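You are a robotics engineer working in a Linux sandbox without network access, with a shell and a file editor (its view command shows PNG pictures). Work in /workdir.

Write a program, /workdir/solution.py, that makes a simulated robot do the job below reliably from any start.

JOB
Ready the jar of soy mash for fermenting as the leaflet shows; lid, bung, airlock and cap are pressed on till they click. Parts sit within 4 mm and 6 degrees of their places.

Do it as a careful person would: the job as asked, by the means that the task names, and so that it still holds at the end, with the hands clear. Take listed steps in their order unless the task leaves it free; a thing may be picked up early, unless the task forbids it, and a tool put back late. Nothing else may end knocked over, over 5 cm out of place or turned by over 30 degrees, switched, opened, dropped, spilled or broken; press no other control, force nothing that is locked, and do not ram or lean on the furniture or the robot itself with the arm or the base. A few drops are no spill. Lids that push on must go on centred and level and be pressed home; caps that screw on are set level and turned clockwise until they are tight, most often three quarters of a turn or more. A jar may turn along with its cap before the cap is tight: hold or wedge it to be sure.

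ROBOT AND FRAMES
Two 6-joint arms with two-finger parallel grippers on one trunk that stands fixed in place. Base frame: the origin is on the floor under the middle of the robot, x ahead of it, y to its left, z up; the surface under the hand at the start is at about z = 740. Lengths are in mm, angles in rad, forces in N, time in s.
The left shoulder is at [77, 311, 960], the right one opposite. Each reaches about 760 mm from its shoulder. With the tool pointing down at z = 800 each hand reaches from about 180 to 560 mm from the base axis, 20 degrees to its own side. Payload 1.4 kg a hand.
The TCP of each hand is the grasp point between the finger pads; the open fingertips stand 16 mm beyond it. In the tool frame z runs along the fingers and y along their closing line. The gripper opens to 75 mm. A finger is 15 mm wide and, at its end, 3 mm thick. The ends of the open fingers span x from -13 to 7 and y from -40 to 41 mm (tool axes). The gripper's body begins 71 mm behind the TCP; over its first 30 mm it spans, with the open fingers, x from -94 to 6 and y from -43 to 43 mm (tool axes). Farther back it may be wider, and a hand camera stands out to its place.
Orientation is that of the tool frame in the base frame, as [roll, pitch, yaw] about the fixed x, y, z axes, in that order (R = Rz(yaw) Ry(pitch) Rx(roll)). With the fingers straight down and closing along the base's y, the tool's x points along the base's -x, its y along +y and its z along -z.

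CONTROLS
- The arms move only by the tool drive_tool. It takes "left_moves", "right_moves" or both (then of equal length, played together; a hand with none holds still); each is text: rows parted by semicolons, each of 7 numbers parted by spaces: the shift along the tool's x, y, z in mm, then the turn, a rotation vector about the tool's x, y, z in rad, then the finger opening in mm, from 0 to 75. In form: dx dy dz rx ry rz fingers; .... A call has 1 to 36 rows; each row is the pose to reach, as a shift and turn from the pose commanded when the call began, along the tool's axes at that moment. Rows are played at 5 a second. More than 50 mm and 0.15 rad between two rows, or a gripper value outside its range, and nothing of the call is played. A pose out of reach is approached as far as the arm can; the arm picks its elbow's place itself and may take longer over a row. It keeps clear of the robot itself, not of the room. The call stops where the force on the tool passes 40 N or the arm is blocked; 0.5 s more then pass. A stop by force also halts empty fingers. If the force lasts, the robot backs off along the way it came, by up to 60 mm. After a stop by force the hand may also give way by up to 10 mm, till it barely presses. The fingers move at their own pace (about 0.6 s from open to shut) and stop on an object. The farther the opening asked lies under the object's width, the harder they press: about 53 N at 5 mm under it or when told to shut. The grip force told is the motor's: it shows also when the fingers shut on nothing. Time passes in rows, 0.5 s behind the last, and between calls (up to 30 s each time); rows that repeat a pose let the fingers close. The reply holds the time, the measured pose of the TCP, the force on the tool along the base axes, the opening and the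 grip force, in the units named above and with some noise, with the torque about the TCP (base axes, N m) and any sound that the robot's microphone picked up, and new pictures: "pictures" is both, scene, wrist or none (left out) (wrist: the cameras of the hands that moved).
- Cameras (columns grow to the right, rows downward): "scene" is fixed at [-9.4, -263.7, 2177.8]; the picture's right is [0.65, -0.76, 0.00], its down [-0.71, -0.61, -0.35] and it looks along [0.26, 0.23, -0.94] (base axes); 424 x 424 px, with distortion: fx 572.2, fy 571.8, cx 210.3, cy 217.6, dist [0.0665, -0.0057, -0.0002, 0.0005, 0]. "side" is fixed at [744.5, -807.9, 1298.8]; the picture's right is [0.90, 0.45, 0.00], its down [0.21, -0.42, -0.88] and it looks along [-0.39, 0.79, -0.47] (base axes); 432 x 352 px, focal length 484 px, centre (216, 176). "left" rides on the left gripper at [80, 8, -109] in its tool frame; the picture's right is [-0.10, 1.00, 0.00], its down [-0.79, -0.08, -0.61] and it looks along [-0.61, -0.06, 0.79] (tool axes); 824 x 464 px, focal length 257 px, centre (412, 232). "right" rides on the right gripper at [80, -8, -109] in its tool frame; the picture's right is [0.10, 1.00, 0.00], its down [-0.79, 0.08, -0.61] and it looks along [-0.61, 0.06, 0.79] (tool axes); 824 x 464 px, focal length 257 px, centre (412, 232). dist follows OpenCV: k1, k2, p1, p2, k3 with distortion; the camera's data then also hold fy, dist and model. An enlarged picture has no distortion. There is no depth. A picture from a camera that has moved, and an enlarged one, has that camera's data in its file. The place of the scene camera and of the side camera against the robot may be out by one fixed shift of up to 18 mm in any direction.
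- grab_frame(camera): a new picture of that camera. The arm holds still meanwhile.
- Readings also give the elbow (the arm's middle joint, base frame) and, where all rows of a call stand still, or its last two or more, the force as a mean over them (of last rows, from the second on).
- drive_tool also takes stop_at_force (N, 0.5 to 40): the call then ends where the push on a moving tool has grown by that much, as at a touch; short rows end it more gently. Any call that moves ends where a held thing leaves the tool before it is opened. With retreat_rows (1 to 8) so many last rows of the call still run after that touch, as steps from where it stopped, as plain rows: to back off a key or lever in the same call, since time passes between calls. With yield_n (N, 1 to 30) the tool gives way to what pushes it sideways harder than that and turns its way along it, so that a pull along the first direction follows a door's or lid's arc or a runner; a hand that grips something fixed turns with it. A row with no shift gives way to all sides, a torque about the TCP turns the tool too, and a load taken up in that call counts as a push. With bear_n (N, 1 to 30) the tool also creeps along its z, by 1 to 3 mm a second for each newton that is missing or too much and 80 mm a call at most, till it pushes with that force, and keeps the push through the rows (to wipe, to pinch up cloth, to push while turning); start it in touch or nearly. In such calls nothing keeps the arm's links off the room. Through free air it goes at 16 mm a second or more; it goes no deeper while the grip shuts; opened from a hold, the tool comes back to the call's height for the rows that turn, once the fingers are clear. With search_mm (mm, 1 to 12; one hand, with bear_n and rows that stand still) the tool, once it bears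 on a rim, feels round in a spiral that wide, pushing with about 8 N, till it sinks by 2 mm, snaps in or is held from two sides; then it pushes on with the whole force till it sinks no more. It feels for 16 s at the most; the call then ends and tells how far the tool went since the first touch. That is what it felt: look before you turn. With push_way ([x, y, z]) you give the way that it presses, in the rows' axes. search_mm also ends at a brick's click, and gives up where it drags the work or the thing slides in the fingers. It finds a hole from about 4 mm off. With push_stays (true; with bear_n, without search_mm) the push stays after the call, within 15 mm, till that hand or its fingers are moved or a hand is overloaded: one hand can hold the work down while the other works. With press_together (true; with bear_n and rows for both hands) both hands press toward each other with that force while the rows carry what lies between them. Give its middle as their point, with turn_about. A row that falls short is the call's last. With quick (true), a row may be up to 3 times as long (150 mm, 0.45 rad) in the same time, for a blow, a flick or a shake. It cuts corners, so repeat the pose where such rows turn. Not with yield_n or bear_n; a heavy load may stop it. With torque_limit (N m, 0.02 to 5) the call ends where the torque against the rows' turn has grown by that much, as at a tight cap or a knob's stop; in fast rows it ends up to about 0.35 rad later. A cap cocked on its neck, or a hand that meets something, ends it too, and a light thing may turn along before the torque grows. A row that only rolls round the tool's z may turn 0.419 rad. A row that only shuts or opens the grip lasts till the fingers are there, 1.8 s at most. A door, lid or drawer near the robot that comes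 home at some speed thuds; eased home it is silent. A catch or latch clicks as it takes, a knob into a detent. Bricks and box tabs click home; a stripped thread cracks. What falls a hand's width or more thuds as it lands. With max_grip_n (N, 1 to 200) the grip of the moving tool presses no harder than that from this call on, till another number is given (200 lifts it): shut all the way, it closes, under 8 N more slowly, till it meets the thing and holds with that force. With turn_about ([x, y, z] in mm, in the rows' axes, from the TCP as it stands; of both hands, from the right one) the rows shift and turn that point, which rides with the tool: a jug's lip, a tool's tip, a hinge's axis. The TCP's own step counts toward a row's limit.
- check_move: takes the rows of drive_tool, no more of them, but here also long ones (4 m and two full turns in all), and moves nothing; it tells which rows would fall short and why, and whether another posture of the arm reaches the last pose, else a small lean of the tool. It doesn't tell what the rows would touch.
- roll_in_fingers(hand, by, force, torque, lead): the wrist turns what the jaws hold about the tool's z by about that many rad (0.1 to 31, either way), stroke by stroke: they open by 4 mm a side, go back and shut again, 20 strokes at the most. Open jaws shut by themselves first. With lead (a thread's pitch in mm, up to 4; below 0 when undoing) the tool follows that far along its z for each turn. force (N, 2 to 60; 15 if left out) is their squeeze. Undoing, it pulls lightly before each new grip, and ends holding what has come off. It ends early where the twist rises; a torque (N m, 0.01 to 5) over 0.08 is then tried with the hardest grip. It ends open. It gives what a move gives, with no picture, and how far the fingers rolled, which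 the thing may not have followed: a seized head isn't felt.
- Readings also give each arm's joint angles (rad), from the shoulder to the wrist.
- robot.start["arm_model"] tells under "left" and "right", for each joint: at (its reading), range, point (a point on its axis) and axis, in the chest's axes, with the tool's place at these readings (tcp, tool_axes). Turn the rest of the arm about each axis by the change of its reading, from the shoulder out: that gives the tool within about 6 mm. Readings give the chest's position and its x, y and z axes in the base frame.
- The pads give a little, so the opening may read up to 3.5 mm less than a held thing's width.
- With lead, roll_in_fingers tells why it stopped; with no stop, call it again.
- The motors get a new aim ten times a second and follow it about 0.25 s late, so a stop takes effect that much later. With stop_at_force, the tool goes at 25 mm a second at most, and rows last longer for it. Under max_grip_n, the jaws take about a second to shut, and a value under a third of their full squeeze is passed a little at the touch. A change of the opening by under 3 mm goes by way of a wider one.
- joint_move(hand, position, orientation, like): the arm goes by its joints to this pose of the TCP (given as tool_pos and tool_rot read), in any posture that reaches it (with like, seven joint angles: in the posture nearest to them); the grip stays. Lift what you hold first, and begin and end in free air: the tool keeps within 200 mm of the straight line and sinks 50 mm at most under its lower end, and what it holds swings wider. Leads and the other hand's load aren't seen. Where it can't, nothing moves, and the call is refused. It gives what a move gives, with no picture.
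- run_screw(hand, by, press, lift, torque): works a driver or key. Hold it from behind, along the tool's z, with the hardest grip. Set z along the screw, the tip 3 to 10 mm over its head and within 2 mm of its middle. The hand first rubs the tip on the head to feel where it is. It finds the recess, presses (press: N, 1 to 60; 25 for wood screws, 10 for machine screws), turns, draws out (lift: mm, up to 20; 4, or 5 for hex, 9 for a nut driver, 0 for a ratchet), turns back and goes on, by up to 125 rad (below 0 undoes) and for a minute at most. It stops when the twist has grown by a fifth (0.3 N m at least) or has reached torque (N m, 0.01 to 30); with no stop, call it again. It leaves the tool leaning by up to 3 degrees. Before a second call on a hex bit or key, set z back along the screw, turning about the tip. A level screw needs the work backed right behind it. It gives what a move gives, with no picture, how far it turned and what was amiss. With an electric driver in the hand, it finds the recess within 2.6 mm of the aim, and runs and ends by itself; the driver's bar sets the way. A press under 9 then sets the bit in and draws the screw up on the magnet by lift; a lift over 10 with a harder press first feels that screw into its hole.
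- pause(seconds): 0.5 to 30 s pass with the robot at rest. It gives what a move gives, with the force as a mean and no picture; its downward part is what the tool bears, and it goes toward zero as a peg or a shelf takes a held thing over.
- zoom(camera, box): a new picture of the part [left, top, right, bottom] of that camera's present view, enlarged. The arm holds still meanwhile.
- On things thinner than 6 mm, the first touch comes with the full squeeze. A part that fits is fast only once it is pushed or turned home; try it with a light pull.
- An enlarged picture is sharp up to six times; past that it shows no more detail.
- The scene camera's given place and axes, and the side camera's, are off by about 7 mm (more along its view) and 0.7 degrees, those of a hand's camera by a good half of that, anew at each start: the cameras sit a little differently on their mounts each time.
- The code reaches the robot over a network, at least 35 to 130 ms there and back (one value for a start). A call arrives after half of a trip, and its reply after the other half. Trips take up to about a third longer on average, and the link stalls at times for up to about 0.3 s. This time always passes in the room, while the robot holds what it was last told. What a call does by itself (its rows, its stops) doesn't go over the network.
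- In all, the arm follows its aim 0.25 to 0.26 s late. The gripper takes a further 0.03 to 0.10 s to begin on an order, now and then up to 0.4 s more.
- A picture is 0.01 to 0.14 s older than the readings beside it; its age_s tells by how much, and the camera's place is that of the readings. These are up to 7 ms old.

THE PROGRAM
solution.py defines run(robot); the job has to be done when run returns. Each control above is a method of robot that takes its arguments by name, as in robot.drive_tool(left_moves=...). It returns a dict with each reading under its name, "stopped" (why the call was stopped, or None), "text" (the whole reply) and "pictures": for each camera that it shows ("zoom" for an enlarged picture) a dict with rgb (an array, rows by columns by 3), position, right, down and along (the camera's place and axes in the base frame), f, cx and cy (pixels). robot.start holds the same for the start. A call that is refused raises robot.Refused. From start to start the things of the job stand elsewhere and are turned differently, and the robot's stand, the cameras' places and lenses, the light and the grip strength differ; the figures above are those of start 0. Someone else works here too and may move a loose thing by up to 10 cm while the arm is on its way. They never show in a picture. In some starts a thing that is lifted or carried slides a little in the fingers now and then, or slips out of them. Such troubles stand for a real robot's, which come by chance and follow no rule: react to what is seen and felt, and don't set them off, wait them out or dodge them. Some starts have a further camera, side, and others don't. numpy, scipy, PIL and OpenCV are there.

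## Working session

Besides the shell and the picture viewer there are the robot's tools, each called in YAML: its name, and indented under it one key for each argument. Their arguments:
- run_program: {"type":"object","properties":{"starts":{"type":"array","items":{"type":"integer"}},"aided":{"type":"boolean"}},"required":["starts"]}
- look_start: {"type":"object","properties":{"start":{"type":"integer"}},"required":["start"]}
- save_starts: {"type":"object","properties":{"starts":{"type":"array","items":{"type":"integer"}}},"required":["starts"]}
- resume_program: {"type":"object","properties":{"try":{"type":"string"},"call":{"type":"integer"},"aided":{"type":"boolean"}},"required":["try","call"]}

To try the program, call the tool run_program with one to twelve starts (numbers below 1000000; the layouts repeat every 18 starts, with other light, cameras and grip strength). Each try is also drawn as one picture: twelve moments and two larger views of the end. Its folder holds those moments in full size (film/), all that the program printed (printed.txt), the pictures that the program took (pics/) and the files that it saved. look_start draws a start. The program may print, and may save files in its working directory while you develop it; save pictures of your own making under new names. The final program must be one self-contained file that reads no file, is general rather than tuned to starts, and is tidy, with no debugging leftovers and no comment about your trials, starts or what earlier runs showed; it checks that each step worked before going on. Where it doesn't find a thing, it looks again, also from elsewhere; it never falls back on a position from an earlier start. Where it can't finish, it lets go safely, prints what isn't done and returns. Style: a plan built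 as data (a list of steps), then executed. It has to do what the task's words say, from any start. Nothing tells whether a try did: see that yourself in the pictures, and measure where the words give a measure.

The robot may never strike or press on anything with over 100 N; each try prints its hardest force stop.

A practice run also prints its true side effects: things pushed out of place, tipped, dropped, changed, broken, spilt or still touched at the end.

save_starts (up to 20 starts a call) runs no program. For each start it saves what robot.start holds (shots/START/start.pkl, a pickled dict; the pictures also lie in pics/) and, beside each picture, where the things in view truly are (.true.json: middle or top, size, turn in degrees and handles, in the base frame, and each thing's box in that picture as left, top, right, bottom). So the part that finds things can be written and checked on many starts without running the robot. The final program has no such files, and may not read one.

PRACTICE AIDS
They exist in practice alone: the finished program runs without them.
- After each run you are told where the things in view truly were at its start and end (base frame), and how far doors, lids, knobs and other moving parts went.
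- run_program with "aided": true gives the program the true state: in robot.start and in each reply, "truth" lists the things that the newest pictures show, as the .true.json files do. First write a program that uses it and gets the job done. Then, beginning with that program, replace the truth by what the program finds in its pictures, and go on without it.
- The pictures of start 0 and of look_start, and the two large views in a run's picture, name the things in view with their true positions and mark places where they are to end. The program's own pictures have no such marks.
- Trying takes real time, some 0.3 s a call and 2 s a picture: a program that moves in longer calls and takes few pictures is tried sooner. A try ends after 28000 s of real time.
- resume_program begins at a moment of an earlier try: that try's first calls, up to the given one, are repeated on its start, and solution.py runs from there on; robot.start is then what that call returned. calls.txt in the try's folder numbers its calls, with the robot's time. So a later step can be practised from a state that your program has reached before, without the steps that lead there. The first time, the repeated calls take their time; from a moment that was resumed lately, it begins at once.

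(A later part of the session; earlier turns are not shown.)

```bash
cd /workdir; cat src/50* src/60*
```

```text
# ---------------------------------------------------------------------------------- arms

GRIP_POINT = np.array([1.0, 0.0, 10.0])
PALM = Shape(tube(0, 65, 0, 200))
PALM_SEAT = Pose([-44, 0, -271])
CAMERA_HOUSING = Shape(tube(0, 22, 0, 28))
CAMERA_HOUSING_SEAT = Pose([85, 0, -131])


def hand_cloud(opening):
    """Points all over a hand, in the tool's frame."""
    sections = [Fingers(opening).section(side, back) for side in (1, -1) for back in (0, 4, 8, 13, 19, 26, 35, 46, 60, 78)]
    fingers = [np.linspace(corners[:2], corners[2:], int(np.ptp(corners[:, 0]) / 9) + 2).reshape(-1, 3) for corners in sections]
    palm = itertools.product(np.linspace(-94, 8, 6), np.linspace(-58, 58, 7), (-71, -103, -135))
    camera = itertools.product((25, 48, 71, 99), (-20, 0, 20), (-103, -131))
    wrist = itertools.product((-80, -8), (-40, 0, 40), (-170, -220, -270))
    return np.vstack([*fingers, *palm, *camera, *wrist])


HAND = Cloud(np.vstack([hand_cloud(75), hand_cloud(20)]))


def hand_screens(tool):
    return [(PALM, tool * PALM_SEAT), (CAMERA_HOUSING, tool * CAMERA_HOUSING_SEAT)]


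class Arm:
    """Moves one arm to true tool poses, making up for its calibration and its joints' friction."""

    STIFFNESS = np.array([80, 80, 80, 10, 10, 10]) * 1000.0
    FRICTION = np.array([4.5, 14, 10, 9, 7, 6]) * 1e-3
    LEVERS = np.array([500, 450, 400, 300, 250, 200])

    def __init__(self, robot, side):
        self.robot, self.side = robot, side
        self.rig = ArmRig(robot.start, side)
        self.chain = self.rig.chain
        self.ways = np.ones(6)
        self.kicks = np.tile(1.4 * self.FRICTION, (2, 1))
        self.opening = 75.0
        self.clicks = 0
        self.load = self.load_seat = self.hold = None
        self.outward = 1 if side == "left" else -1
        self.parking = Pose([280, 450 * self.outward, 990], tool_rotation(0, 0))
        self.read(robot.start)
        self.command = self.reading
        self.read(robot.joint_move(hand=side, position=list(robot.start[side + "_tool_pos"]),
                                   orientation=list(robot.start[side + "_tool_rot"]),
                                   like=list(robot.start[side + "_joint angles"])))

    def read(self, reply):
        rotation = Rotation.from_euler("xyz", reply[self.side + "_tool_rot"]).as_matrix()
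        self.reading = Pose(reply[self.side + "_tool_pos"], rotation)
        coarse = np.array(reply[self.side + "_joint angles"])[Chain.JOINTS]
        self.joints = self.chain.inverse(self.reading, coarse)[0]
        self.width = reply[self.side + "_gripper_width"]
        self.force = np.array(reply[self.side + "_wrist_force"])
        self.clicks += "click" in reply["text"]

    @property
    def true_joints(self):
        return self.rig.true_joints(self.joints, self.ways)

    @property
    def posture(self):
        return self.joints.copy(), self.ways.copy()

    @property
    def tool(self):
        return self.chain.forward(self.true_joints)[0]

    @property
    def cloud(self):
        """Points on the hand and its load, in the tool's frame."""
        if self.load is None:
            return hand_cloud(self.opening)
        return np.vstack([hand_cloud(self.width), self.load_seat.outward(self.load.shape.skin)])

    def send(self, aims):
        """Plays the motors' aims, one a row, with rows put between those too far apart."""
        poses, commands = [], [self.chain.forward(aim)[0] for aim in aims]
        for before, after in zip([self.command] + commands, commands):
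            step = before.step_to(after)
            count = int(max(length(step[:3]) / 48, length(step[3:]) / 0.14)) + 1
            poses += [before.toward(after, i / count) for i in range(1, count)] + [after]
        for first in range(0, len(poses), 36):
            batch = poses[first:first + 36]
            steps = [self.command.inverse() * pose for pose in batch]
            rows = [np.r_[step.position, turn_vector(step.rotation), self.opening] for step in steps]
            text = "; ".join(" ".join(f"{number:.5f}" for number in row) for row in rows)
            try:
                reply = self.robot.drive_tool(**{self.side + "_moves": text})
            except self.robot.Refused as refusal:
                raise Setback(f"the {self.side} arm refused a move: {refusal}") from refusal
            self.read(reply)
            self.command = self.reading if reply["stopped"] else batch[-1]
            if reply["stopped"]:
                raise Setback(f"the {self.side} arm stopped: {reply['stopped']}")

    def follow(self, path):
        """Leads the joints through true angles, each aimed past its goal by its friction while it moves."""
        last, aims, lead = self.true_joints, [], np.zeros(6)
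        for joints in path:
            moving = abs(joints - last) > 3e-3
            self.ways = np.where(moving, np.sign(joints - last), self.ways)
            last, lead = np.where(moving, joints, last), np.where(moving, self.ways * self.FRICTION, lead)
            aims.append(self.rig.read_joints(joints, self.ways) + lead)
        self.send(aims + [aims[-1], aims[-1] - lead])

    def reach(self, goal):
        """The true joint angles for a tool pose, or None if it lies beyond comfortable reach."""
        joints = self.chain.solve(goal)
        return joints if joints is not None and self.chain.spare(joints - self.rig.values[:6]).min() > 0.08 else None

    def travel(self, stations):
        """Goes through some sets of joint angles, easing in and out of each."""
        path = []
        for start, end in zip([self.true_joints] + stations, stations):
            shares = np.linspace(0, 1, int(length((end - start) * self.LEVERS) / 25) + 3)[1:]
            path += [start + (end - start) * share ** 2 * (3 - 2 * share) for share in shares]
        self.follow(path)

    def glide(self, goal, pace=8.0):
        """Goes to a pose along a straight line."""
        tool, joints, path = self.tool, self.true_joints, []
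        distance = length(tool.step_to(goal) * [1, 1, 1, 200, 200, 200])
        for share in np.linspace(0, 1, int(distance / pace) + 2)[1:]:
            joints = self.chain.inverse(tool.toward(goal, share), joints)[0]
            path.append(joints)
        self.follow(path)

    def jacobian_at(self, point):
        """The Jacobian of a point that rides with the tool."""
        tool, jacobian = self.chain.forward(self.true_joints)
        jacobian[:3] -= skew(tool.rotation @ point) @ jacobian[3:]
        return jacobian

    def settle(self, goal, point=np.zeros(3), tolerance=0.4):
        """Brings a point of the tool onto its goal, sideways exactly. The wrist alone makes the last steps."""
        for _ in range(16):
            miss = (self.tool * Pose(point)).step_to(goal * Pose(point))
            jacobian = self.jacobian_at(point)
            step = np.zeros(6)
            if length(miss[:2]) > 3 or length(miss[3:5]) > 1.2 * DEGREE:
                step = np.linalg.solve(jacobian, miss)
            elif length(miss[:2]) > tolerance or abs(miss[2]) > 1.5:
                step[[1, 3, 4]] = np.linalg.lstsq(jacobian[:3, [1, 3, 4]], miss[:3], rcond=0.05)[0]
                step *= abs(step) * length(jacobian[:3].T) > [0, 1.2, 0, 0.6 * tolerance, 0.6 * tolerance, 0]
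            if not step.any():
                return
            self.kick(step)

    def kick(self, step):
        """Moves sticking joints a little, by a short pulse whose size is learnt."""
        before, which = self.joints, ((step > 0).astype(int), np.arange(6))
        self.send([before + step + np.sign(step) * self.kicks[which]] + [before + step] * 2)
        gone = self.joints - before
        self.ways = np.where(abs(gone) > 4e-3, np.sign(gone), self.ways)
        short = np.clip((step - gone) * np.sign(step), -0.005, 0.005)
        self.kicks[which] = np.clip(self.kicks[which] + short, 0, 4 * self.FRICTION)

    def dip(self, depth):
        """Lowers the tool by the shoulder alone, while the other joints stick."""
        angle = depth / -self.jacobian_at(np.zeros(3))[2, 1] + self.FRICTION[1]
        shares = np.linspace(0, 1, int(depth / 2) + 4)[1:]
        self.ways[1] = 1
        self.send([self.joints + np.eye(6)[1] * angle * share for share in shares])

    def press(self, force):
        """Bears down with a force that swells and fades, by aiming each joint past its place as its stiffness asks."""
        push = self.jacobian_at(GRIP_POINT)[:3].T @ -UP * force / self.STIFFNESS
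        self.send([self.joints + push * share for share in np.interp(np.arange(1, 20), [0, 9, 12, 17], [0, 1, 1, 0.1])])

    def set_fingers(self, opening):
        self.opening = float(np.clip(opening, 0, 75))
        self.send([self.joints] * 2)

    def grips(self, site):
        """Shuts the fingers and tells whether they have something as wide as a site between them."""
        self.set_fingers(0)
        return max(site.width - 5, 0.8) < self.width < site.width + 2
# ---------------------------------------------------------------------------------- the bench

HOVER = 45


def raised(tool, height=HOVER):
    """A tool pose, lifted in the plane between its jaws."""
    jaws = tool.rotation[:, 1]
    return tool.moved(height * unit(UP - jaws * jaws[2]))


def clearance(cloud, tools, obstacles):
    """For each tool pose, the room that a cloud of points has to spare; farther from the fingertips it needs more."""
    points = np.array([tool.outward(cloud) for tool in tools])
    gaps = points[..., 2] - TABLE
    for body, pose in obstacles:
        gaps = np.minimum(gaps, body.distance(pose.inward(points)))
    return (gaps - 1 - 0.05 * np.maximum(16 - cloud[:, 2], 0)).min(1)


def route_margin(tools, gaps):
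    """How much more room a way has than is wanted, which grows with the distance from its ends."""
    places = np.array([tool.position for tool in tools])
    from_ends = length(places - places[[0, -1], None])
    if (gaps[from_ends.min(0) > 12] < 0).any():
        return -np.inf
    return (gaps - (gaps[[0, -1], None] + 0.15 * from_ends).min(0).clip(max=25)).min()


def zoom_box(view, points, margin):
    """The part of a picture that holds some points and a margin in mm, enlarged six times at the most."""
    pixels = view.project(points)[0].clip(0, view.size)
    low, high = pixels.min(0), pixels.max(0)
    half = np.clip(((high - low + 2 * margin / view.grain(points.mean(0))) / view.size).max(), 1 / 6, 1) * view.size / 2
    middle = np.clip((low + high) / 2, half, view.size - half)
    return [round(float(value)) for value in (*(middle - half), *(middle + half))]


class Bench:
    """Knows where everything is, looks with the cameras and moves the arms clear of it all."""

    SEARCH_ORDER = [LID, PLATE, RING, *WEIGHTS, CAP, FLOAT, BUNG, HIGH_POST, LOW_POST, AIRLOCK, THERMOMETER]

    def __init__(self, robot):
        self.robot = robot
        self.arms = [Arm(robot, side) for side in ("left", "right")]
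        self.scene = FixedRig(robot.start["pictures"]["scene"])
        self.calibration = Calibration([self.scene] + [arm.rig for arm in self.arms])
        self.marks, self.fixtures, self.done = {}, [], []
        self.overview = None

    def other(self, arm):
        return self.arms[self.arms[0] is arm]

    def pose(self, thing):
        for arm in self.arms:
            if arm.load is thing:
                return arm.tool * arm.load_seat
        return self.marks[thing].pose

    def obstacles(self, without=None):
        return self.fixtures + [(GLASS if thing is JAR else thing.shape, self.pose(thing))
                                for thing in self.marks if thing is not without]

    def screens(self, without=None):
        return [(thing.shape, self.pose(thing)) for thing in self.marks if thing is not without and not thing.clear]

    def adjust(self):
        self.calibration.adjust()
        self.fixtures = self.overview.fixtures()

    def survey(self):
        """Parks the arms and finds everything anew from above."""
        self.park()
        self.overview = survey = Survey(take_overview(self.robot, self.scene))
        survey.find_boards()
        self.find_assembly(survey)
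        for thing in self.SEARCH_ORDER:
            if thing is RING:
                survey.find_leaflet()
            if thing not in self.marks:
                match = survey.search(thing.shape, thing.colour.likeness(survey.tints), thing.rests)
                if match is not NO_MATCH:
                    self.enter(thing, survey.landmark(thing.shape, match.pose), match)
        self.adjust()

    def enter(self, thing, mark, match):
        self.marks[thing] = mark
        self.calibration.add(self.overview.view, mark, match)
        self.overview.strike(thing.shape, match.pose)
        self.overview.view.screens.append((thing.shape, mark.pose))

    def find_assembly(self, survey):
        """Finds the jar by the topmost of its wide parts, and its sleeve; forgets what lay on the table."""
        seats = {JAR: 0.0}
        for step in self.done:
            seats[step.part] = seats.get(step.base, 0) + step.seat
        top = [thing for thing in seats if thing.shape.radius > 50][-1]
        likeness = survey.around(self.pose(JAR).at(seats[top]), 190) if self.done else JAR.colour.likeness(survey.tints)
        match = survey.search(top.shape, likeness, [0], TABLE + seats[top] + top.shape.corners[:, 1].min())
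        if match is NO_MATCH:
            raise Setback("the jar is not to be seen")
        height = seats[top] + top.shape.middle
        jar = Pose(survey.view.at_height(survey.view.project(match.pose.at(top.shape.middle))[0], TABLE + height) - height * UP)
        self.marks = {arm.load: self.marks[arm.load] for arm in self.arms if arm.load}
        self.marks.update({thing: Landmark(Pose(jar.at(seat)), 3, 1.5, 0.02) for thing, seat in seats.items()})
        self.marks[JAR] = Landmark(jar, 20 if top is JAR else 3, 0.5, 0.003)
        self.enter(top, self.marks[top], match)
        survey.strike(GLASS, jar)
        match = survey.search_sleeve(jar)
        if match is not NO_MATCH:
            place = jar.position + SLEEVE_OFFSET * unit((match.pose.position - jar.position) * [1, 1, 0])
            self.enter(SLEEVE, Landmark(Pose(place), 20, 0.5, 0.003), match)

    def frame(self, arm):
        """The geometry of the picture that a hand's camera would take now."""
        return View(self.robot.start["pictures"][arm.side], arm.rig, arm.posture)

    def photograph(self, arm, box):
        return View(self.robot.zoom(camera=arm.side, box=box)["pictures"]["zoom"], arm.rig, arm.posture)

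    def calibrate(self):
        """Seats each hand's camera by its fingertips, and has it look over the table from several sides."""
        for arm in self.arms:
            tips = arm.tool.outward(np.vstack([Fingers(arm.width).section(side, 0) for side in (1, -1)]))
            shift = find_fingertips(self.photograph(arm, zoom_box(self.frame(arm), tips, 20)), arm.tool, arm.width)
            if shift is not None:
                arm.rig.rough_seat = arm.rig.rough_seat.moved(shift @ arm.tool.rotation)
            for x, y, azimuth, pitch in (420, 330, 0, 12), (340, 260, 15, 30), (420, 170, -35, 28):
                self.move(arm, Pose([x, y * arm.outward, 940], tool_rotation(azimuth * arm.outward * DEGREE, pitch * DEGREE)))
                self.look(arm)
            self.move(arm, arm.parking)

    def look(self, arm, wanted=(), slack=0.0):
        """Measures all that a hand's camera shows around the wanted things, and gives what it found."""
        frame = self.frame(arm)
        box = [0, 0, *frame.size.tolist()]
        if wanted:
            box = zoom_box(frame, np.vstack([self.pose(thing).outward(thing.shape.skin) for thing in wanted]), 8 + slack)
        view = self.photograph(arm, box)
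        hands = [(Fingers(hand.width), hand.tool) for hand in self.arms] + hand_screens(self.other(arm).tool)
        found = []
        for thing in sorted(self.marks, key=lambda thing: (thing not in wanted, -thing.shape.size)):
            view.screens = hands + self.screens(without=thing)
            if self.sight(view, thing, thing in wanted, slack):
                found.append(thing)
                if len(found) < 3 and not wanted:
                    self.adjust()
        self.adjust()
        return found

    def sight(self, view, thing, wanted, slack):
        """Measures one thing in a picture. A wanted thing that is not where it was gets a new landmark."""
        mark, shape = self.marks[thing], thing.shape
        if view.grain(mark.pose.at(shape.middle)) > shape.size / 14 or view.shows(mark.pose.outward(shape.skin)).mean() < (0.15 if wanted else 0.5):
            return False
        covariance, ray = self.calibration.uncertainty(view, mark), unit(mark.pose.position - view.pose.position)
        spread, slack = np.sqrt(covariance.diagonal()), slack * wanted
        match = find_shape(view, shape, mark.pose, min(3 * spread[:3].max() + slack, 45),
                           np.sqrt(ray @ covariance[:3, :3] @ ray) + slack / 4, np.median(spread[3:]))
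        if match.quality < (0.4 if wanted else 0.55):
            return False
        if self.calibration.surprise(view, mark, match) > 30:
            if not wanted:
                return False
            self.marks[thing] = mark = Landmark(mark.pose, 20, *np.maximum(mark.spread[2:4], 0 if thing in (JAR, SLEEVE) else [2, 0.1]))
        self.calibration.add(view, mark, match)
        return True

    def lift(self, arm, least):
        """Raises a hand straight up, until it and its load are clear of all things."""
        tools = [raised(arm.tool, min(height, HOVER)).moved(UP * max(height - HOVER, 0)) for height in range(least, 140, 5)]
        tools = list(itertools.takewhile(lambda tool: arm.reach(tool) is not None, tools)) or tools[:1]
        gaps = clearance(arm.cloud, tools, self.obstacles(without=arm.load))
        arm.glide(tools[np.argmax(gaps.clip(max=18))], 6)

    def route(self, arm, goal, joints):
        """The stations of the lowest way to a pose that keeps a hand and its load well clear; None if there is none."""
        surroundings = self.obstacles(without=arm.load), [(HAND, self.other(arm).tool)]
        best, most = None, -np.inf
        for detour, level in itertools.product(([], [arm.chain.solve(arm.parking)]), TABLE + np.arange(0, 360, 40)):
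            up, over = (arm.chain.inverse(pose.moved(UP * max(level - pose.position[2], 0)), near)[0]
                        for pose, near in ((arm.tool, arm.true_joints), (goal, joints)))
            legs = list(itertools.pairwise([arm.true_joints, up, *detour, over, joints]))
            tools = [arm.chain.forward(between)[0] for start, end in legs
                     for between in np.linspace(start, end, int(length((end - start) * arm.LEVERS) / 12) + 2)]
            margin = min(route_margin(tools, clearance(arm.cloud, tools, obstacles)) for obstacles in surroundings)
            if margin > most + 1:
                best, most = [end for start, end in legs if abs(end - start).max() > 0.005], margin
            if most > -2:
                break
        return best

    def move(self, arm, goal):
        """Takes a hand to a pose; the other hand is parked if it is in the way."""
        joints, other = arm.chain.solve(goal), self.other(arm)
        if joints is None:
            raise Setback(f"the {arm.side} arm cannot reach that far")
        if abs(joints - arm.true_joints).max() < 0.025:
            return
        stations = self.route(arm, goal, joints)
        if stations is None:
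            other.travel(self.route(other, other.parking, other.chain.solve(other.parking)) or [other.true_joints])
            stations = self.route(arm, goal, joints)
        if stations is None:
            raise Setback(f"the {arm.side} arm has no clear way")
        arm.travel(stations)

    def park(self):
        for arm in sorted(self.arms, key=lambda arm: -arm.tool.position[2]):
            self.move(arm, arm.parking)
```

```bash
cd /workdir; cat src/70* src/80* src/90*; cat hooks.py; cat solution.py; cat tr.sh
```

```text
# ---------------------------------------------------------------------------------- planning

GAPE = 10.0  # by how much the fingers stand wider than a part, before they take it
AWKWARD = 12.0  # the cost from which it may pay to lay a part down and take it anew


@dataclass(frozen=True, eq=False)
class Hold:
    """A way to hold a part: at a site, with the tool pitched against the part's axis."""

    site: Site
    pitch: float

    def tool(self, pose, spin):
        rotation = pose.rotation @ tool_rotation(spin, self.pitch)
        return Pose(pose.at(self.site.height) + rotation @ ([0, self.site.aside, 0] - GRIP_POINT), rotation)


@dataclass
class Transfer:
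    """Which arm takes a part how, and the tool's poses where it picks it up and lets it go."""

    cost: float
    arm: Arm
    hold: Hold
    pick: Pose
    place: Pose
    final: bool = True


def possible_holds(part):
    """The holds in which only the pads touch the part."""
    holds = [Hold(site, pitch * DEGREE) for site in part.sites for pitch in range(-180, 180, 6)]
    lifted = Pose(UP * 1000)
    return [hold for hold in holds
            if clearance(hand_cloud(hold.site.width + GAPE), [hold.tool(lifted, 0.0)], [(part.shape, lifted)])[0] > 0]


def rate_holds(bench, arm, part, pose, holds, gape=GAPE, hover=HOVER):
    """For each hold that can be had with a part at a pose: its cost and the tool's pose, at the best spin."""
    spins = np.arctan2(pose.axis[1], pose.axis[0]) + np.arange(30) * 12 * DEGREE
    obstacles = [(body, frame) for body, frame in bench.obstacles(without=part)
                 if length(frame.position - pose.position) < 260 + body.size]
    rated = {}
    for hold in holds:
        tools, costs = [], []
        for tool in (hold.tool(pose, spin) for spin in spins):
            if tool.axis[2] > -0.2 or abs(tool.rotation[2, 1]) > 0.45:
                continue
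            joints = arm.reach(tool)
            above = None if joints is None else arm.reach(raised(tool, hover))
            if above is not None:
                spare = np.minimum(arm.chain.spare(joints), arm.chain.spare(above)).clip(0.05)
                tools.append(tool)
                costs.append(((0.15 / spare) ** 2).sum() + 0.4 * (joints[4] - np.pi / 2) ** 2 + 0.2 * joints[5] ** 2
                             + (tool.rotation[2, 1] / 0.3) ** 2 + (min(tool.position[1] * arm.outward - 50, 0) / 120) ** 2)
        if tools:
            cloud = hand_cloud(hold.site.width + gape)
            gaps = clearance(cloud, tools + [raised(tool, 20) for tool in tools], obstacles).reshape(2, -1).min(0)
            costs = np.where(gaps > 0, costs + 4 / (2 + abs(gaps)), np.inf)
            if np.isfinite(costs.min()):
                rated[hold] = costs.min(), tools[costs.argmin()]
    return rated


def over_base(bench, step, height):
    """The upright pose of a step's part over the mouth of its base, with its foot at a height."""
    return Pose(bench.pose(step.base).at(step.entry) + UP * (height - step.entry))


def staging_poses(bench, arm, part):
    """Poses in which a part could be laid down on bare table, to be taken anew."""
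    obstacles = bench.obstacles(without=part)
    places = [np.array([x, y * arm.outward, TABLE]) for x in (280, 330, 380, 430) for y in range(0, 560, 40)]
    room = [min(body.distance(frame.inward(place + 8 * UP + 55 * heading(np.arange(12) * np.pi / 6))).min()
                for body, frame in obstacles) for place in places]
    places = [place for place, gap in zip(places, room) if gap > 25]
    places.sort(key=lambda place: length(place - [340, 330 * arm.outward, TABLE]))
    return [resting(part.shape, place, axis, TABLE + 1) for place in places[:12:3] for axis in rest_axes(part.rests)]


def rate_places(bench, arm, step, holds):
    """For each hold in which an arm can do a step: its cost and the tool's pose where the part may be let go."""
    rated = rate_holds(bench, arm, step.part, over_base(bench, step, step.seat + step.slide), holds, 6, step.depth + 35)
    return {hold: (cost + hold.site.cost + ((hold.pitch - 0.6) / 0.35) ** 2, tool) for hold, (cost, tool) in rated.items()}


def plan_transfer(bench, step):
    """The best way to bring a part to its place; if no one hold serves at both ends, to a better pose on the table."""
    part, holds = step.part, possible_holds(step.part)
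    places = {arm: rate_places(bench, arm, step, holds) for arm in bench.arms}
    transfers = [Transfer(cost + places[arm][hold][0], arm, hold, tool, places[arm][hold][1]) for arm in bench.arms
                 for hold, (cost, tool) in rate_holds(bench, arm, part, bench.pose(part), places[arm]).items()]
    for arm in bench.arms if all(transfer.cost > AWKWARD for transfer in transfers) else []:
        picks = rate_holds(bench, arm, part, bench.pose(part), holds)
        for pose in staging_poses(bench, arm, part) if picks else []:
            onward = [cost + places[heir][hold][0] for heir in bench.arms
                      for hold, (cost, _) in rate_holds(bench, heir, part, pose, places[heir]).items()]
            for hold, (cost, tool) in (rate_holds(bench, arm, part, pose, picks) if onward else {}).items():
                cost += picks[hold][0] + min(onward) + AWKWARD / 2
                transfers.append(Transfer(cost, arm, hold, picks[hold][1], tool, final=False))
    if not transfers:
        raise Setback(f"the {part.name} cannot be taken as it lies")
    return min(transfers, key=lambda transfer: transfer.cost)


def watch_post(bench, step, transfer):
    """A pose for the free hand from which it sees the part meet its base, across the working hand's view."""
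    watcher, shape = bench.other(transfer.arm), step.part.shape
    held, base = over_base(bench, step, step.entry + 3), bench.pose(step.base)
    working = transfer.place.moved(UP * (step.depth + 3))
    mouth = step.base.shape.skin[step.base.shape.skin[:, 2] > 0.7 * step.base.shape.height]
    points = np.vstack([held.outward(shape.skin), base.outward(mouth)])
    screens = [(body, pose) for body, pose in bench.screens(without=step.part) if body is not step.base.shape]
    screens += hand_screens(working) + [(Fingers(transfer.hold.site.width), working)]
    obstacles = bench.obstacles() + [(HAND, tool) for tool in (transfer.pick, transfer.place, working, raised(working))]
    own_view = unit((held.position - (working * transfer.arm.rig.seat).position) * [1, 1, 0])
    posts = []
    for azimuth, elevation, distance in itertools.product(np.arange(-110, 21, 10) * DEGREE * watcher.outward,
                                                          np.array([18, 28, 38]) * DEGREE, (300, 360)):
        eye = held.position - distance * (heading(azimuth) * np.cos(elevation) - UP * np.sin(elevation))
        rotation = tool_rotation(azimuth, 58 * DEGREE - elevation)
        tool = Pose(eye - rotation @ watcher.rig.seat.position, rotation)
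        if eye[0] < 230 or watcher.reach(tool) is None or clearance(hand_cloud(75), [tool], obstacles)[0] < 20:
            continue
        hidden = np.any([body.hides(pose.inward(eye), pose.inward(points)) for body, pose in screens], 0)
        seen = np.prod([1.1 - share.mean() for share in np.split(hidden, [len(shape.skin)])])
        across = length(np.cross(own_view, heading(azimuth)))
        posts.append((seen * across * np.cos(elevation) - distance / 2000 - length(tool.position - watcher.tool.position) / 5000, tool))
    if not posts:
        raise Setback(f"there is no place from which to watch the {step.base.name}")
    return max(posts, key=lambda post: post[0])[1]
# ---------------------------------------------------------------------------------- the work

def take(bench, step):
    """Measures a part from close by and picks it up; gives the transfer that this begins."""
    part = step.part
    for thing in part, step.base:
        if thing not in bench.marks:
            raise Setback(f"the {thing.name} is not to be seen")
    for _ in range(4):
        transfer, before = plan_transfer(bench, step), bench.pose(part)
        arm, watcher = transfer.arm, bench.other(transfer.arm)
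        arm.opening = 75.0
        bench.move(arm, raised(transfer.pick))
        bench.move(watcher, watch_post(bench, step, transfer) if transfer.final else watcher.parking)
        if part not in bench.look(arm, [part], slack=12):
            raise Setback(f"the {part.name} is not where it was")
        change = misfit(before, bench.pose(part))
        if length(change[:3]) < 6 and length(change[3:]) < 6 * DEGREE:
            break
    tool, site = transfer.pick.carried(before, bench.pose(part)), transfer.hold.site
    arm.opening = site.width + GAPE
    arm.glide(raised(tool, 30))
    arm.glide(tool, 5)
    arm.settle(tool, GRIP_POINT, 1.0)
    if not arm.grips(site):
        raise Setback(f"the fingers missed the {part.name}")
    arm.load, arm.load_seat, arm.hold = part, arm.tool.inverse() * bench.pose(part), transfer.hold
    bench.lift(arm, 40)
    return transfer


def resume(bench, step):
    """The transfer that goes on with a part still in a hand; None if there is no such part."""
    for arm in bench.arms:
        if arm.load:
            for cost, tool in rate_places(bench, arm, step, [arm.hold]).values():
                return Transfer(cost, arm, arm.hold, arm.tool, tool)
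            put_aside(bench, arm)
    return None


def release(bench, arm):
    """Lets go of the load and lifts the hand off it."""
    bench.marks[arm.load] = Landmark(bench.pose(arm.load), 5, 5, 0.15)
    arm.load = None
    arm.set_fingers(arm.width + 8)
    bench.lift(arm, 30)


def lay_down(bench, arm, tool):
    bench.move(arm, raised(tool))
    arm.glide(tool, 5)
    release(bench, arm)


def put_aside(bench, arm):
    """Lays the load on bare table."""
    places = [place for pose in staging_poses(bench, arm, arm.load)
              for place in rate_holds(bench, arm, arm.load, pose, [arm.hold]).values()]
    if not places:
        raise Setback(f"there is no room for the {arm.load.name}")
    lay_down(bench, arm, min(places, key=lambda place: place[0])[1])


def watch(bench, arm, step, slack):
    """Measures the held part and its base with both hands' cameras."""
    bench.marks[step.part] = Landmark(bench.pose(step.part), 1.5 + slack / 4, 1.5 + slack / 4, (2 + slack / 2) * DEGREE)
    found = []
    for hand in arm, bench.other(arm):
        found += bench.look(hand, [step.part, step.base], slack)
        arm.load_seat = arm.tool.inverse() * bench.marks[step.part].pose
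    for thing in step.part, step.base:
        if thing not in found:
            raise Setback(f"the {thing.name} is not to be seen")


def tool_for(bench, arm, pose):
    """The tool pose that brings the load to a pose."""
    return arm.tool.carried(bench.pose(arm.load), pose)


def align(bench, arm, step):
    """Brings the held part upright and centred, just over the mouth of its base."""
    for _ in range(6):
        goal = tool_for(bench, arm, over_base(bench, step, step.entry + 3))
        if length(goal.position - arm.tool.position) > 4:
            arm.glide(goal, 4)
        arm.settle(goal, arm.load_seat.position)
        watch(bench, arm, step, 0)
        miss = misfit(bench.pose(step.part), over_base(bench, step, step.entry + 3))
        if length(miss[:2]) < 0.7 and abs(miss[2]) < 2 and length(miss[3:]) < 2 * DEGREE:
            return
    raise Setback(f"the {step.part.name} does not come into line")


def lower(bench, arm, step):
    """Lowers the held part into its base, as far as there is room for the fingers; tells whether it went in."""
    heights = np.linspace(step.seat + step.slide, step.seat, int(step.slide) + 1)
    tools = [tool_for(bench, arm, over_base(bench, step, height)) for height in heights]
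    fits = clearance(hand_cloud(arm.width + 9), tools, bench.obstacles(without=step.part)) > 0
    goal = tools[max(np.cumprod(fits).sum() - 1, 0)]
    depth = arm.tool.position[2] - goal.position[2]
    arm.dip(min(depth, 8))
    if depth > 10:
        arm.glide(goal, 3)
    return arm.tool.position[2] - goal.position[2] < max(0.45 * depth, 4)


def press_home(arm, clicks):
    """Presses harder each time, until one more click has been heard."""
    for force in 10, 16, 22, 28:
        if arm.clicks > clicks:
            break
        arm.press(force)
    return arm.clicks > clicks


def insert(bench, step, transfer):
    """Carries the held part to its base, puts it home and lets go."""
    arm = transfer.arm
    bench.move(arm, transfer.place.moved(UP * (step.depth + 25)))
    bench.move(bench.other(arm), watch_post(bench, step, transfer))
    watch(bench, arm, step, 12)
    arm.glide(tool_for(bench, arm, over_base(bench, step, step.entry + 14)))
    for _ in range(3):
        align(bench, arm, step)
        clicks = arm.clicks
        if lower(bench, arm, step):
            if step.clicks:
                press_home(arm, clicks)
            return release(bench, arm)
        arm.glide(tool_for(bench, arm, over_base(bench, step, step.entry + 10)), 4)
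        watch(bench, arm, step, 5)
    raise Setback(f"the {step.part.name} does not go in")


def check(bench, step):
    """Measures whether a part sits in its place; a no is measured twice."""
    for arms in bench.arms, bench.arms[::-1]:
        bench.marks[step.part] = Landmark(over_base(bench, step, step.seat), 2.5, 3, 0.06)
        found = [thing for arm in arms for thing in bench.look(arm, [step.part, step.base], 5)]
        miss = misfit(bench.pose(step.part), over_base(bench, step, step.seat))
        if step.part in found and length(miss[:2]) < 4 and abs(miss[2]) < 3 and length(miss[3:]) < 5 * DEGREE:
            return True
    if step.part not in found:
        raise Setback(f"the {step.part.name} is not to be seen in its place")
    return False


def fit(bench, step):
    """Does one step of the plan."""
    for _ in range(4):
        transfer = resume(bench, step) or take(bench, step)
        if not transfer.final:
            lay_down(bench, transfer.arm, transfer.place)
            continue
        insert(bench, step, transfer)
        if check(bench, step):
            return
    raise Setback(f"the {step.part.name} does not stay in its place")


def withdraw(bench):
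    """Frees the hands after a setback. A part that is still well held stays in its hand."""
    for arm in bench.arms:
        if arm.load and not arm.grips(arm.hold.site):
            bench.marks.pop(arm.load)
            arm.load = None
        if not arm.load and arm.opening == 0:
            arm.set_fingers(arm.width + 8)
        bench.lift(arm, 10)
def carry_out(bench):
    """Works through the plan. After a setback it withdraws, looks over the whole table again and goes on."""
    setbacks = 0
    while len(bench.done) < len(PLAN) and setbacks < 4:
        step = PLAN[len(bench.done)]
        try:
            if setbacks:
                withdraw(bench)
                bench.survey()
            fit(bench, step)
            bench.done.append(step)
            setbacks = 0
        except Setback as setback:
            print(f"Setback: {setback}.")
            setbacks += 1
    bench.park()


def run(robot):
    bench = Bench(robot)
    bench.survey()
    bench.calibrate()
    carry_out(bench)
"""dev harness: tracing, overlays, checkpoints"""
import os,sys,pickle,time,traceback,re,functools
os.environ['OMP_NUM_THREADS']='1'
import numpy as np,cv2
import main
from main import *
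from ld import draw,TH,rough
np.set_printoptions(precision=1,suppress=True,linewidth=200)
cv2.setNumThreads(1)
class S: calls=0;truth={};t=0;pic=0;f=None;bench=None;views=[];t0=time.time()
def say(*a):
    if S.f is None: S.f=open('trace.txt','w')
    print('[%d %.0f]'%(S.calls,S.t),*a,file=S.f,flush=True)
class Tap:
    def __init__(s,robot,start=None): s._r=robot;s.start=start or robot.start;s.Refused=robot.Refused;s.note(robot.start)
    def note(s,r):
        S.t=r.get('time_s',S.t)
        if r.get('truth'): S.truth=r['truth']
    def __getattr__(s,n):
        f=getattr(s._r,n)
        def g(**k):
            try: r=f(**k)
            except s.Refused as e: say('REFUSED',n,e);raise
            S.calls+=1;s.note(r);S.last=r
            ex=[l for l in r['text'].split('\n') if l.strip() and not re.match(r'\s*(time_s|left_|right_|chest|\(|picture|zoom)',l)]
            if r['stopped'] or (ex and n!='zoom' and any(w in r['text'] for w in('sound','click','thud','heard','short'))): say('CALL',n,r['stopped'],ex)
            return r
        return g
NAME={v:k for k,v in TH.items()};NAME[WEIGHTS[1]]='stoneware weight'
def truth_err(thing,pose):
    T=[t for t in S.truth if t['name']==NAME.get(thing)]
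    if not T: return ''
    c=lambda t:(rough(t).at(thing.shape.height/2) if thing is JAR else np.array(t['centre']))
    t=min(T,key=lambda t:length(c(t)-pose.at(thing.shape.height/2)))
    return 'vsTruth %s tilt %.1f/%.1f'%(pose.at(thing.shape.height/2)-c(t),pose.tilt/DEGREE,t['tilt'])
def wrap(owner,name,after=None,before=None):
    f=getattr(owner,name)
    @functools.wraps(f)
    def g(*a,**k):
        if before: before(*a,**k)
        r=f(*a,**k)
        if after: after(r,*a,**k)
        return r
    setattr(owner,name,g)
FITS=[]
wrap(main,'find_shape',lambda m,view,shape,guess,radius,*a,**k:FITS.append((view,shape,guess,m,radius,a,list(view.screens))))
def after_look(found,bench,arm,wanted=(),*a,**k):
    if not FITS: say('look',arm.side,'nothing');return
    v=FITS[0][0];img=v.rgb.copy();S.pic+=1;nm={t.shape:t for t in bench.marks};out=[]
    for view,shape,guess,m,radius,tilt,scr in FITS:
        view.screens=scr;t=nm.get(shape) if shape not in(WEIGHTS[0].shape,WEIGHTS[1].shape) else [w for w in WEIGHTS if w.shape is shape][0]
        if t is None: continue
        if t in found: draw(view,[(shape,bench.marks[t].pose)],img,sp=7)
        elif t in wanted: draw(view,[(shape,guess)],img,col=(0,0,255),sp=7)
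        out.append('%s%s q%.2f'%('' if t in found else '!',t.name[-7:],m.quality)+(' d%s'%(bench.marks[t].pose.position-guess.position) if t in wanted else ''))
    cv2.imwrite('L%03d.jpg'%S.pic,cv2.cvtColor(img[::-1,::-1],cv2.COLOR_RGB2BGR),[1,88])
    pickle.dump([dict(pic=dict(rgb=cv2.imencode('.png',v.rgb)[1],f=v.focal,c=v.centre),pose=v.pose)]+[dict(name=nm[sh].name if sh in nm else '',guess=g,match=m,radius=r,tilt=tl,screens=[(nm[b].name if b in nm else b if isinstance(b,Fingers) else 'PALM' if b is PALM else 'CAM',p) for b,p in scr]) for _,sh,g,m,r,tl,scr in FITS],open('L%03d.pkl'%S.pic,'wb'))
    say('look L%03d'%S.pic,arm.side[0],'; '.join(out));FITS.clear()
    for t in wanted:
        if t in found and S.last.get('truth') and arm.side==S.worker: say('      ',t.name[-7:],truth_err(t,bench.marks[t].pose))
S.worker=''
wrap(Bench,'look',after_look,lambda *a,**k:FITS.clear())
def desc(t): z=t.axis;return '%s az%.0f p%.0f'%(t.position.round(),np.arctan2(z[1],z[0])/DEGREE,np.arccos(np.clip(-z[2],-1,1))/DEGREE)
def after_plan(T,bench,step,*a,**k): S.worker=T.arm.side;say('plan',step.part.name,T.arm.side,'final' if T.final else 'STAGE','c%.1f h%.0f ph%.0f'%(T.cost,T.hold.site.height,T.hold.pitch/DEGREE),desc(T.pick),'->',desc(T.place))
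wrap(main,'plan_transfer',after_plan)
wrap(Arm,'set_fingers',lambda r,arm,o,**k:say('fingers %.0f -> %.1f'%(o,arm.width),'tool',arm.tool.position,'F',arm.force))
def before_press(arm,force): S.z=arm.tool.position
wrap(Arm,'press',lambda r,arm,f:say('press',f,'moved',arm.tool.position-S.z,'F',arm.force,'clicks',arm.clicks),before_press)
def before_settle(*a,**k): S.c0=S.calls
wrap(Arm,'settle',lambda r,arm,goal,point=np.zeros(3),*a,**k:say('settle n=%d'%(S.calls-S.c0),(arm.tool*Pose(point)).step_to(goal*Pose(point))*[1,1,1,57,57,57]),before_settle)
def rel(bench,step,h): return misfit(over_base(bench,step,h),bench.pose(step.part))*[1,1,1,57,57,57]
wrap(main,'watch',lambda r,bench,arm,step,*a,**k:say('   held-vs-entry',rel(bench,step,step.entry)[:5]))
wrap(main,'lower',lambda r,bench,arm,step:say('lower',r,'vs seat',rel(bench,step,step.seat)[:5],'F',arm.force))
wrap(main,'check',lambda r,bench,step:say('CHECK',step.part.name,r,rel(bench,step,step.seat)[:5]))
def after_survey(r,bench):
    v=bench.overview.view;img=v.rgb.copy();v.screens=[];draw(v,[(t.shape,m.pose) for t,m in bench.marks.items()],img);S.pic+=1
    cv2.imwrite('S%03d.jpg'%S.pic,cv2.cvtColor(img,cv2.COLOR_RGB2BGR),[1,85]);pickle.dump(dict(rgb=cv2.imencode('.png',v.rgb)[1],f=v.focal,c=v.centre,pose=v.pose,truth=S.truth,done=len(bench.done)),open('S%03d.pkl'%S.pic,'wb'))
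    say('survey S%03d'%S.pic,'missing',[t.name for t in bench.SEARCH_ORDER+[SLEEVE] if t not in bench.marks])
wrap(Bench,'survey',after_survey)
def after_cal(r,bench):
    S.truth=bench.robot.start.get('truth',[])
    for t,m in bench.marks.items():
        if t in NAME: say('   ',t.name[-8:],truth_err(t,m.pose))
wrap(Bench,'calibrate',after_cal)
_init=Setback.__init__
def sb(self,*a): say('SETBACK',*a);Exception.__init__(self,*a)
Setback.__init__=sb
SHARED={id(o):n for n,o in [*vars(main).items(),*[('WEIGHTS[%d]'%i,w) for i,w in enumerate(WEIGHTS)],*[('PLAN[%d]'%i,w) for i,w in enumerate(PLAN)]] if isinstance(o,(Thing,Shape,Step))}
SHARED.update({id(eval(n).shape):n+'.shape' for n in list(SHARED.values()) if isinstance(eval(n),Thing)})
class P(pickle.Pickler):
    def persistent_id(s,o):
        if isinstance(o,Tap): return 'ROBOT'
        if isinstance(o,np.ndarray) and o.ndim>=2 and o.size>100000: return 'np.zeros((2,2,3))'
        return SHARED.get(id(o))
def checkpoint(bench,step):
    n=len(bench.done);say('=== STEP',n,step.part.name,'real %.0f cpu %.0f'%(time.time()-S.t0,time.process_time()))
    if not os.path.exists('ck%d.pkl'%n):
        with open('ck%d.pkl'%n,'wb') as f: pickle.dump((S.calls,S.pic,bench.robot.start),f);P(f).dump(bench)
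    if n>=S.stop: raise KeyboardInterrupt
wrap(main,'fit',before=checkpoint)
def restore(path,robot):
    with open(path,'rb') as f:
        S.calls,S.pic,start=pickle.load(f);ROBOT=Tap(robot,start)
        class U(pickle.Unpickler):
            def persistent_load(s,n): return ROBOT if n=='ROBOT' else eval(n)
        return U(f).load()
def go(robot,resume=None,stop=99):
    S.stop=stop
    try:
        if resume: carry_out(restore(resume,robot))
        else: main.run(Tap(robot))
    except KeyboardInterrupt: pass
    except Exception: say(traceback.format_exc());print(traceback.format_exc()[-300:])
    say('END real %.0f cpu %.0f'%(time.time()-S.t0,time.process_time()))
import sys,os,pickle
os.environ['OMP_NUM_THREADS']='1'
sys.path.insert(0,'/workdir')
from main import *
def run(robot):
    L,R=Arm(robot,'left'),Arm(robot,'right');rng=np.random.default_rng(0);out=[]
    R.travel([R.chain.solve(R.parking)])
    def probe(goal):
        st=R.command.inverse()*goal;row=np.r_[st.position,turn_vector(st.rotation),75]
        r=robot.check_move(right_moves=' '.join('%.4f'%v for v in row));out.append((L.joints.copy(),R.command,goal,r['text']))
    for p,az,pit in(([500,60,980],-30,40),([520,-120,980],-45,45),([500,0,960],-70,36),([330,150,980],-20,30)):
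        L.travel([L.chain.solve(Pose(p,tool_rotation(az*DEGREE,pit*DEGREE)))])
        for k in range(40):
            a=rng.uniform(-20,110)*DEGREE;g=Pose(np.array(p)-rng.uniform(0,120)*heading(a)+rng.uniform(-1,1,3)*[60,60,70],tool_rotation(a,rng.uniform(20,45)*DEGREE))
            if R.reach(g) is not None: probe(g)
    L.travel([L.chain.solve(L.parking)])
    for k in range(60):
        g=Pose([rng.uniform(170,380),rng.uniform(-300,150),rng.uniform(830,1000)],tool_rotation(rng.uniform(-40,70)*DEGREE,rng.uniform(0,45)*DEGREE))
        if R.reach(g) is not None: probe(g)
    pickle.dump(dict(start=robot.start,out=out),open('log.pkl','wb'))
#!/bin/bash
# tr.sh run from to [width]
sed -n "/=== STEP $2 /,/=== STEP $3 \|Traceback/p" /workdir/runs/$1/trace.txt | grep -v "vsTruth" | cut -c1-${4:-130}
```

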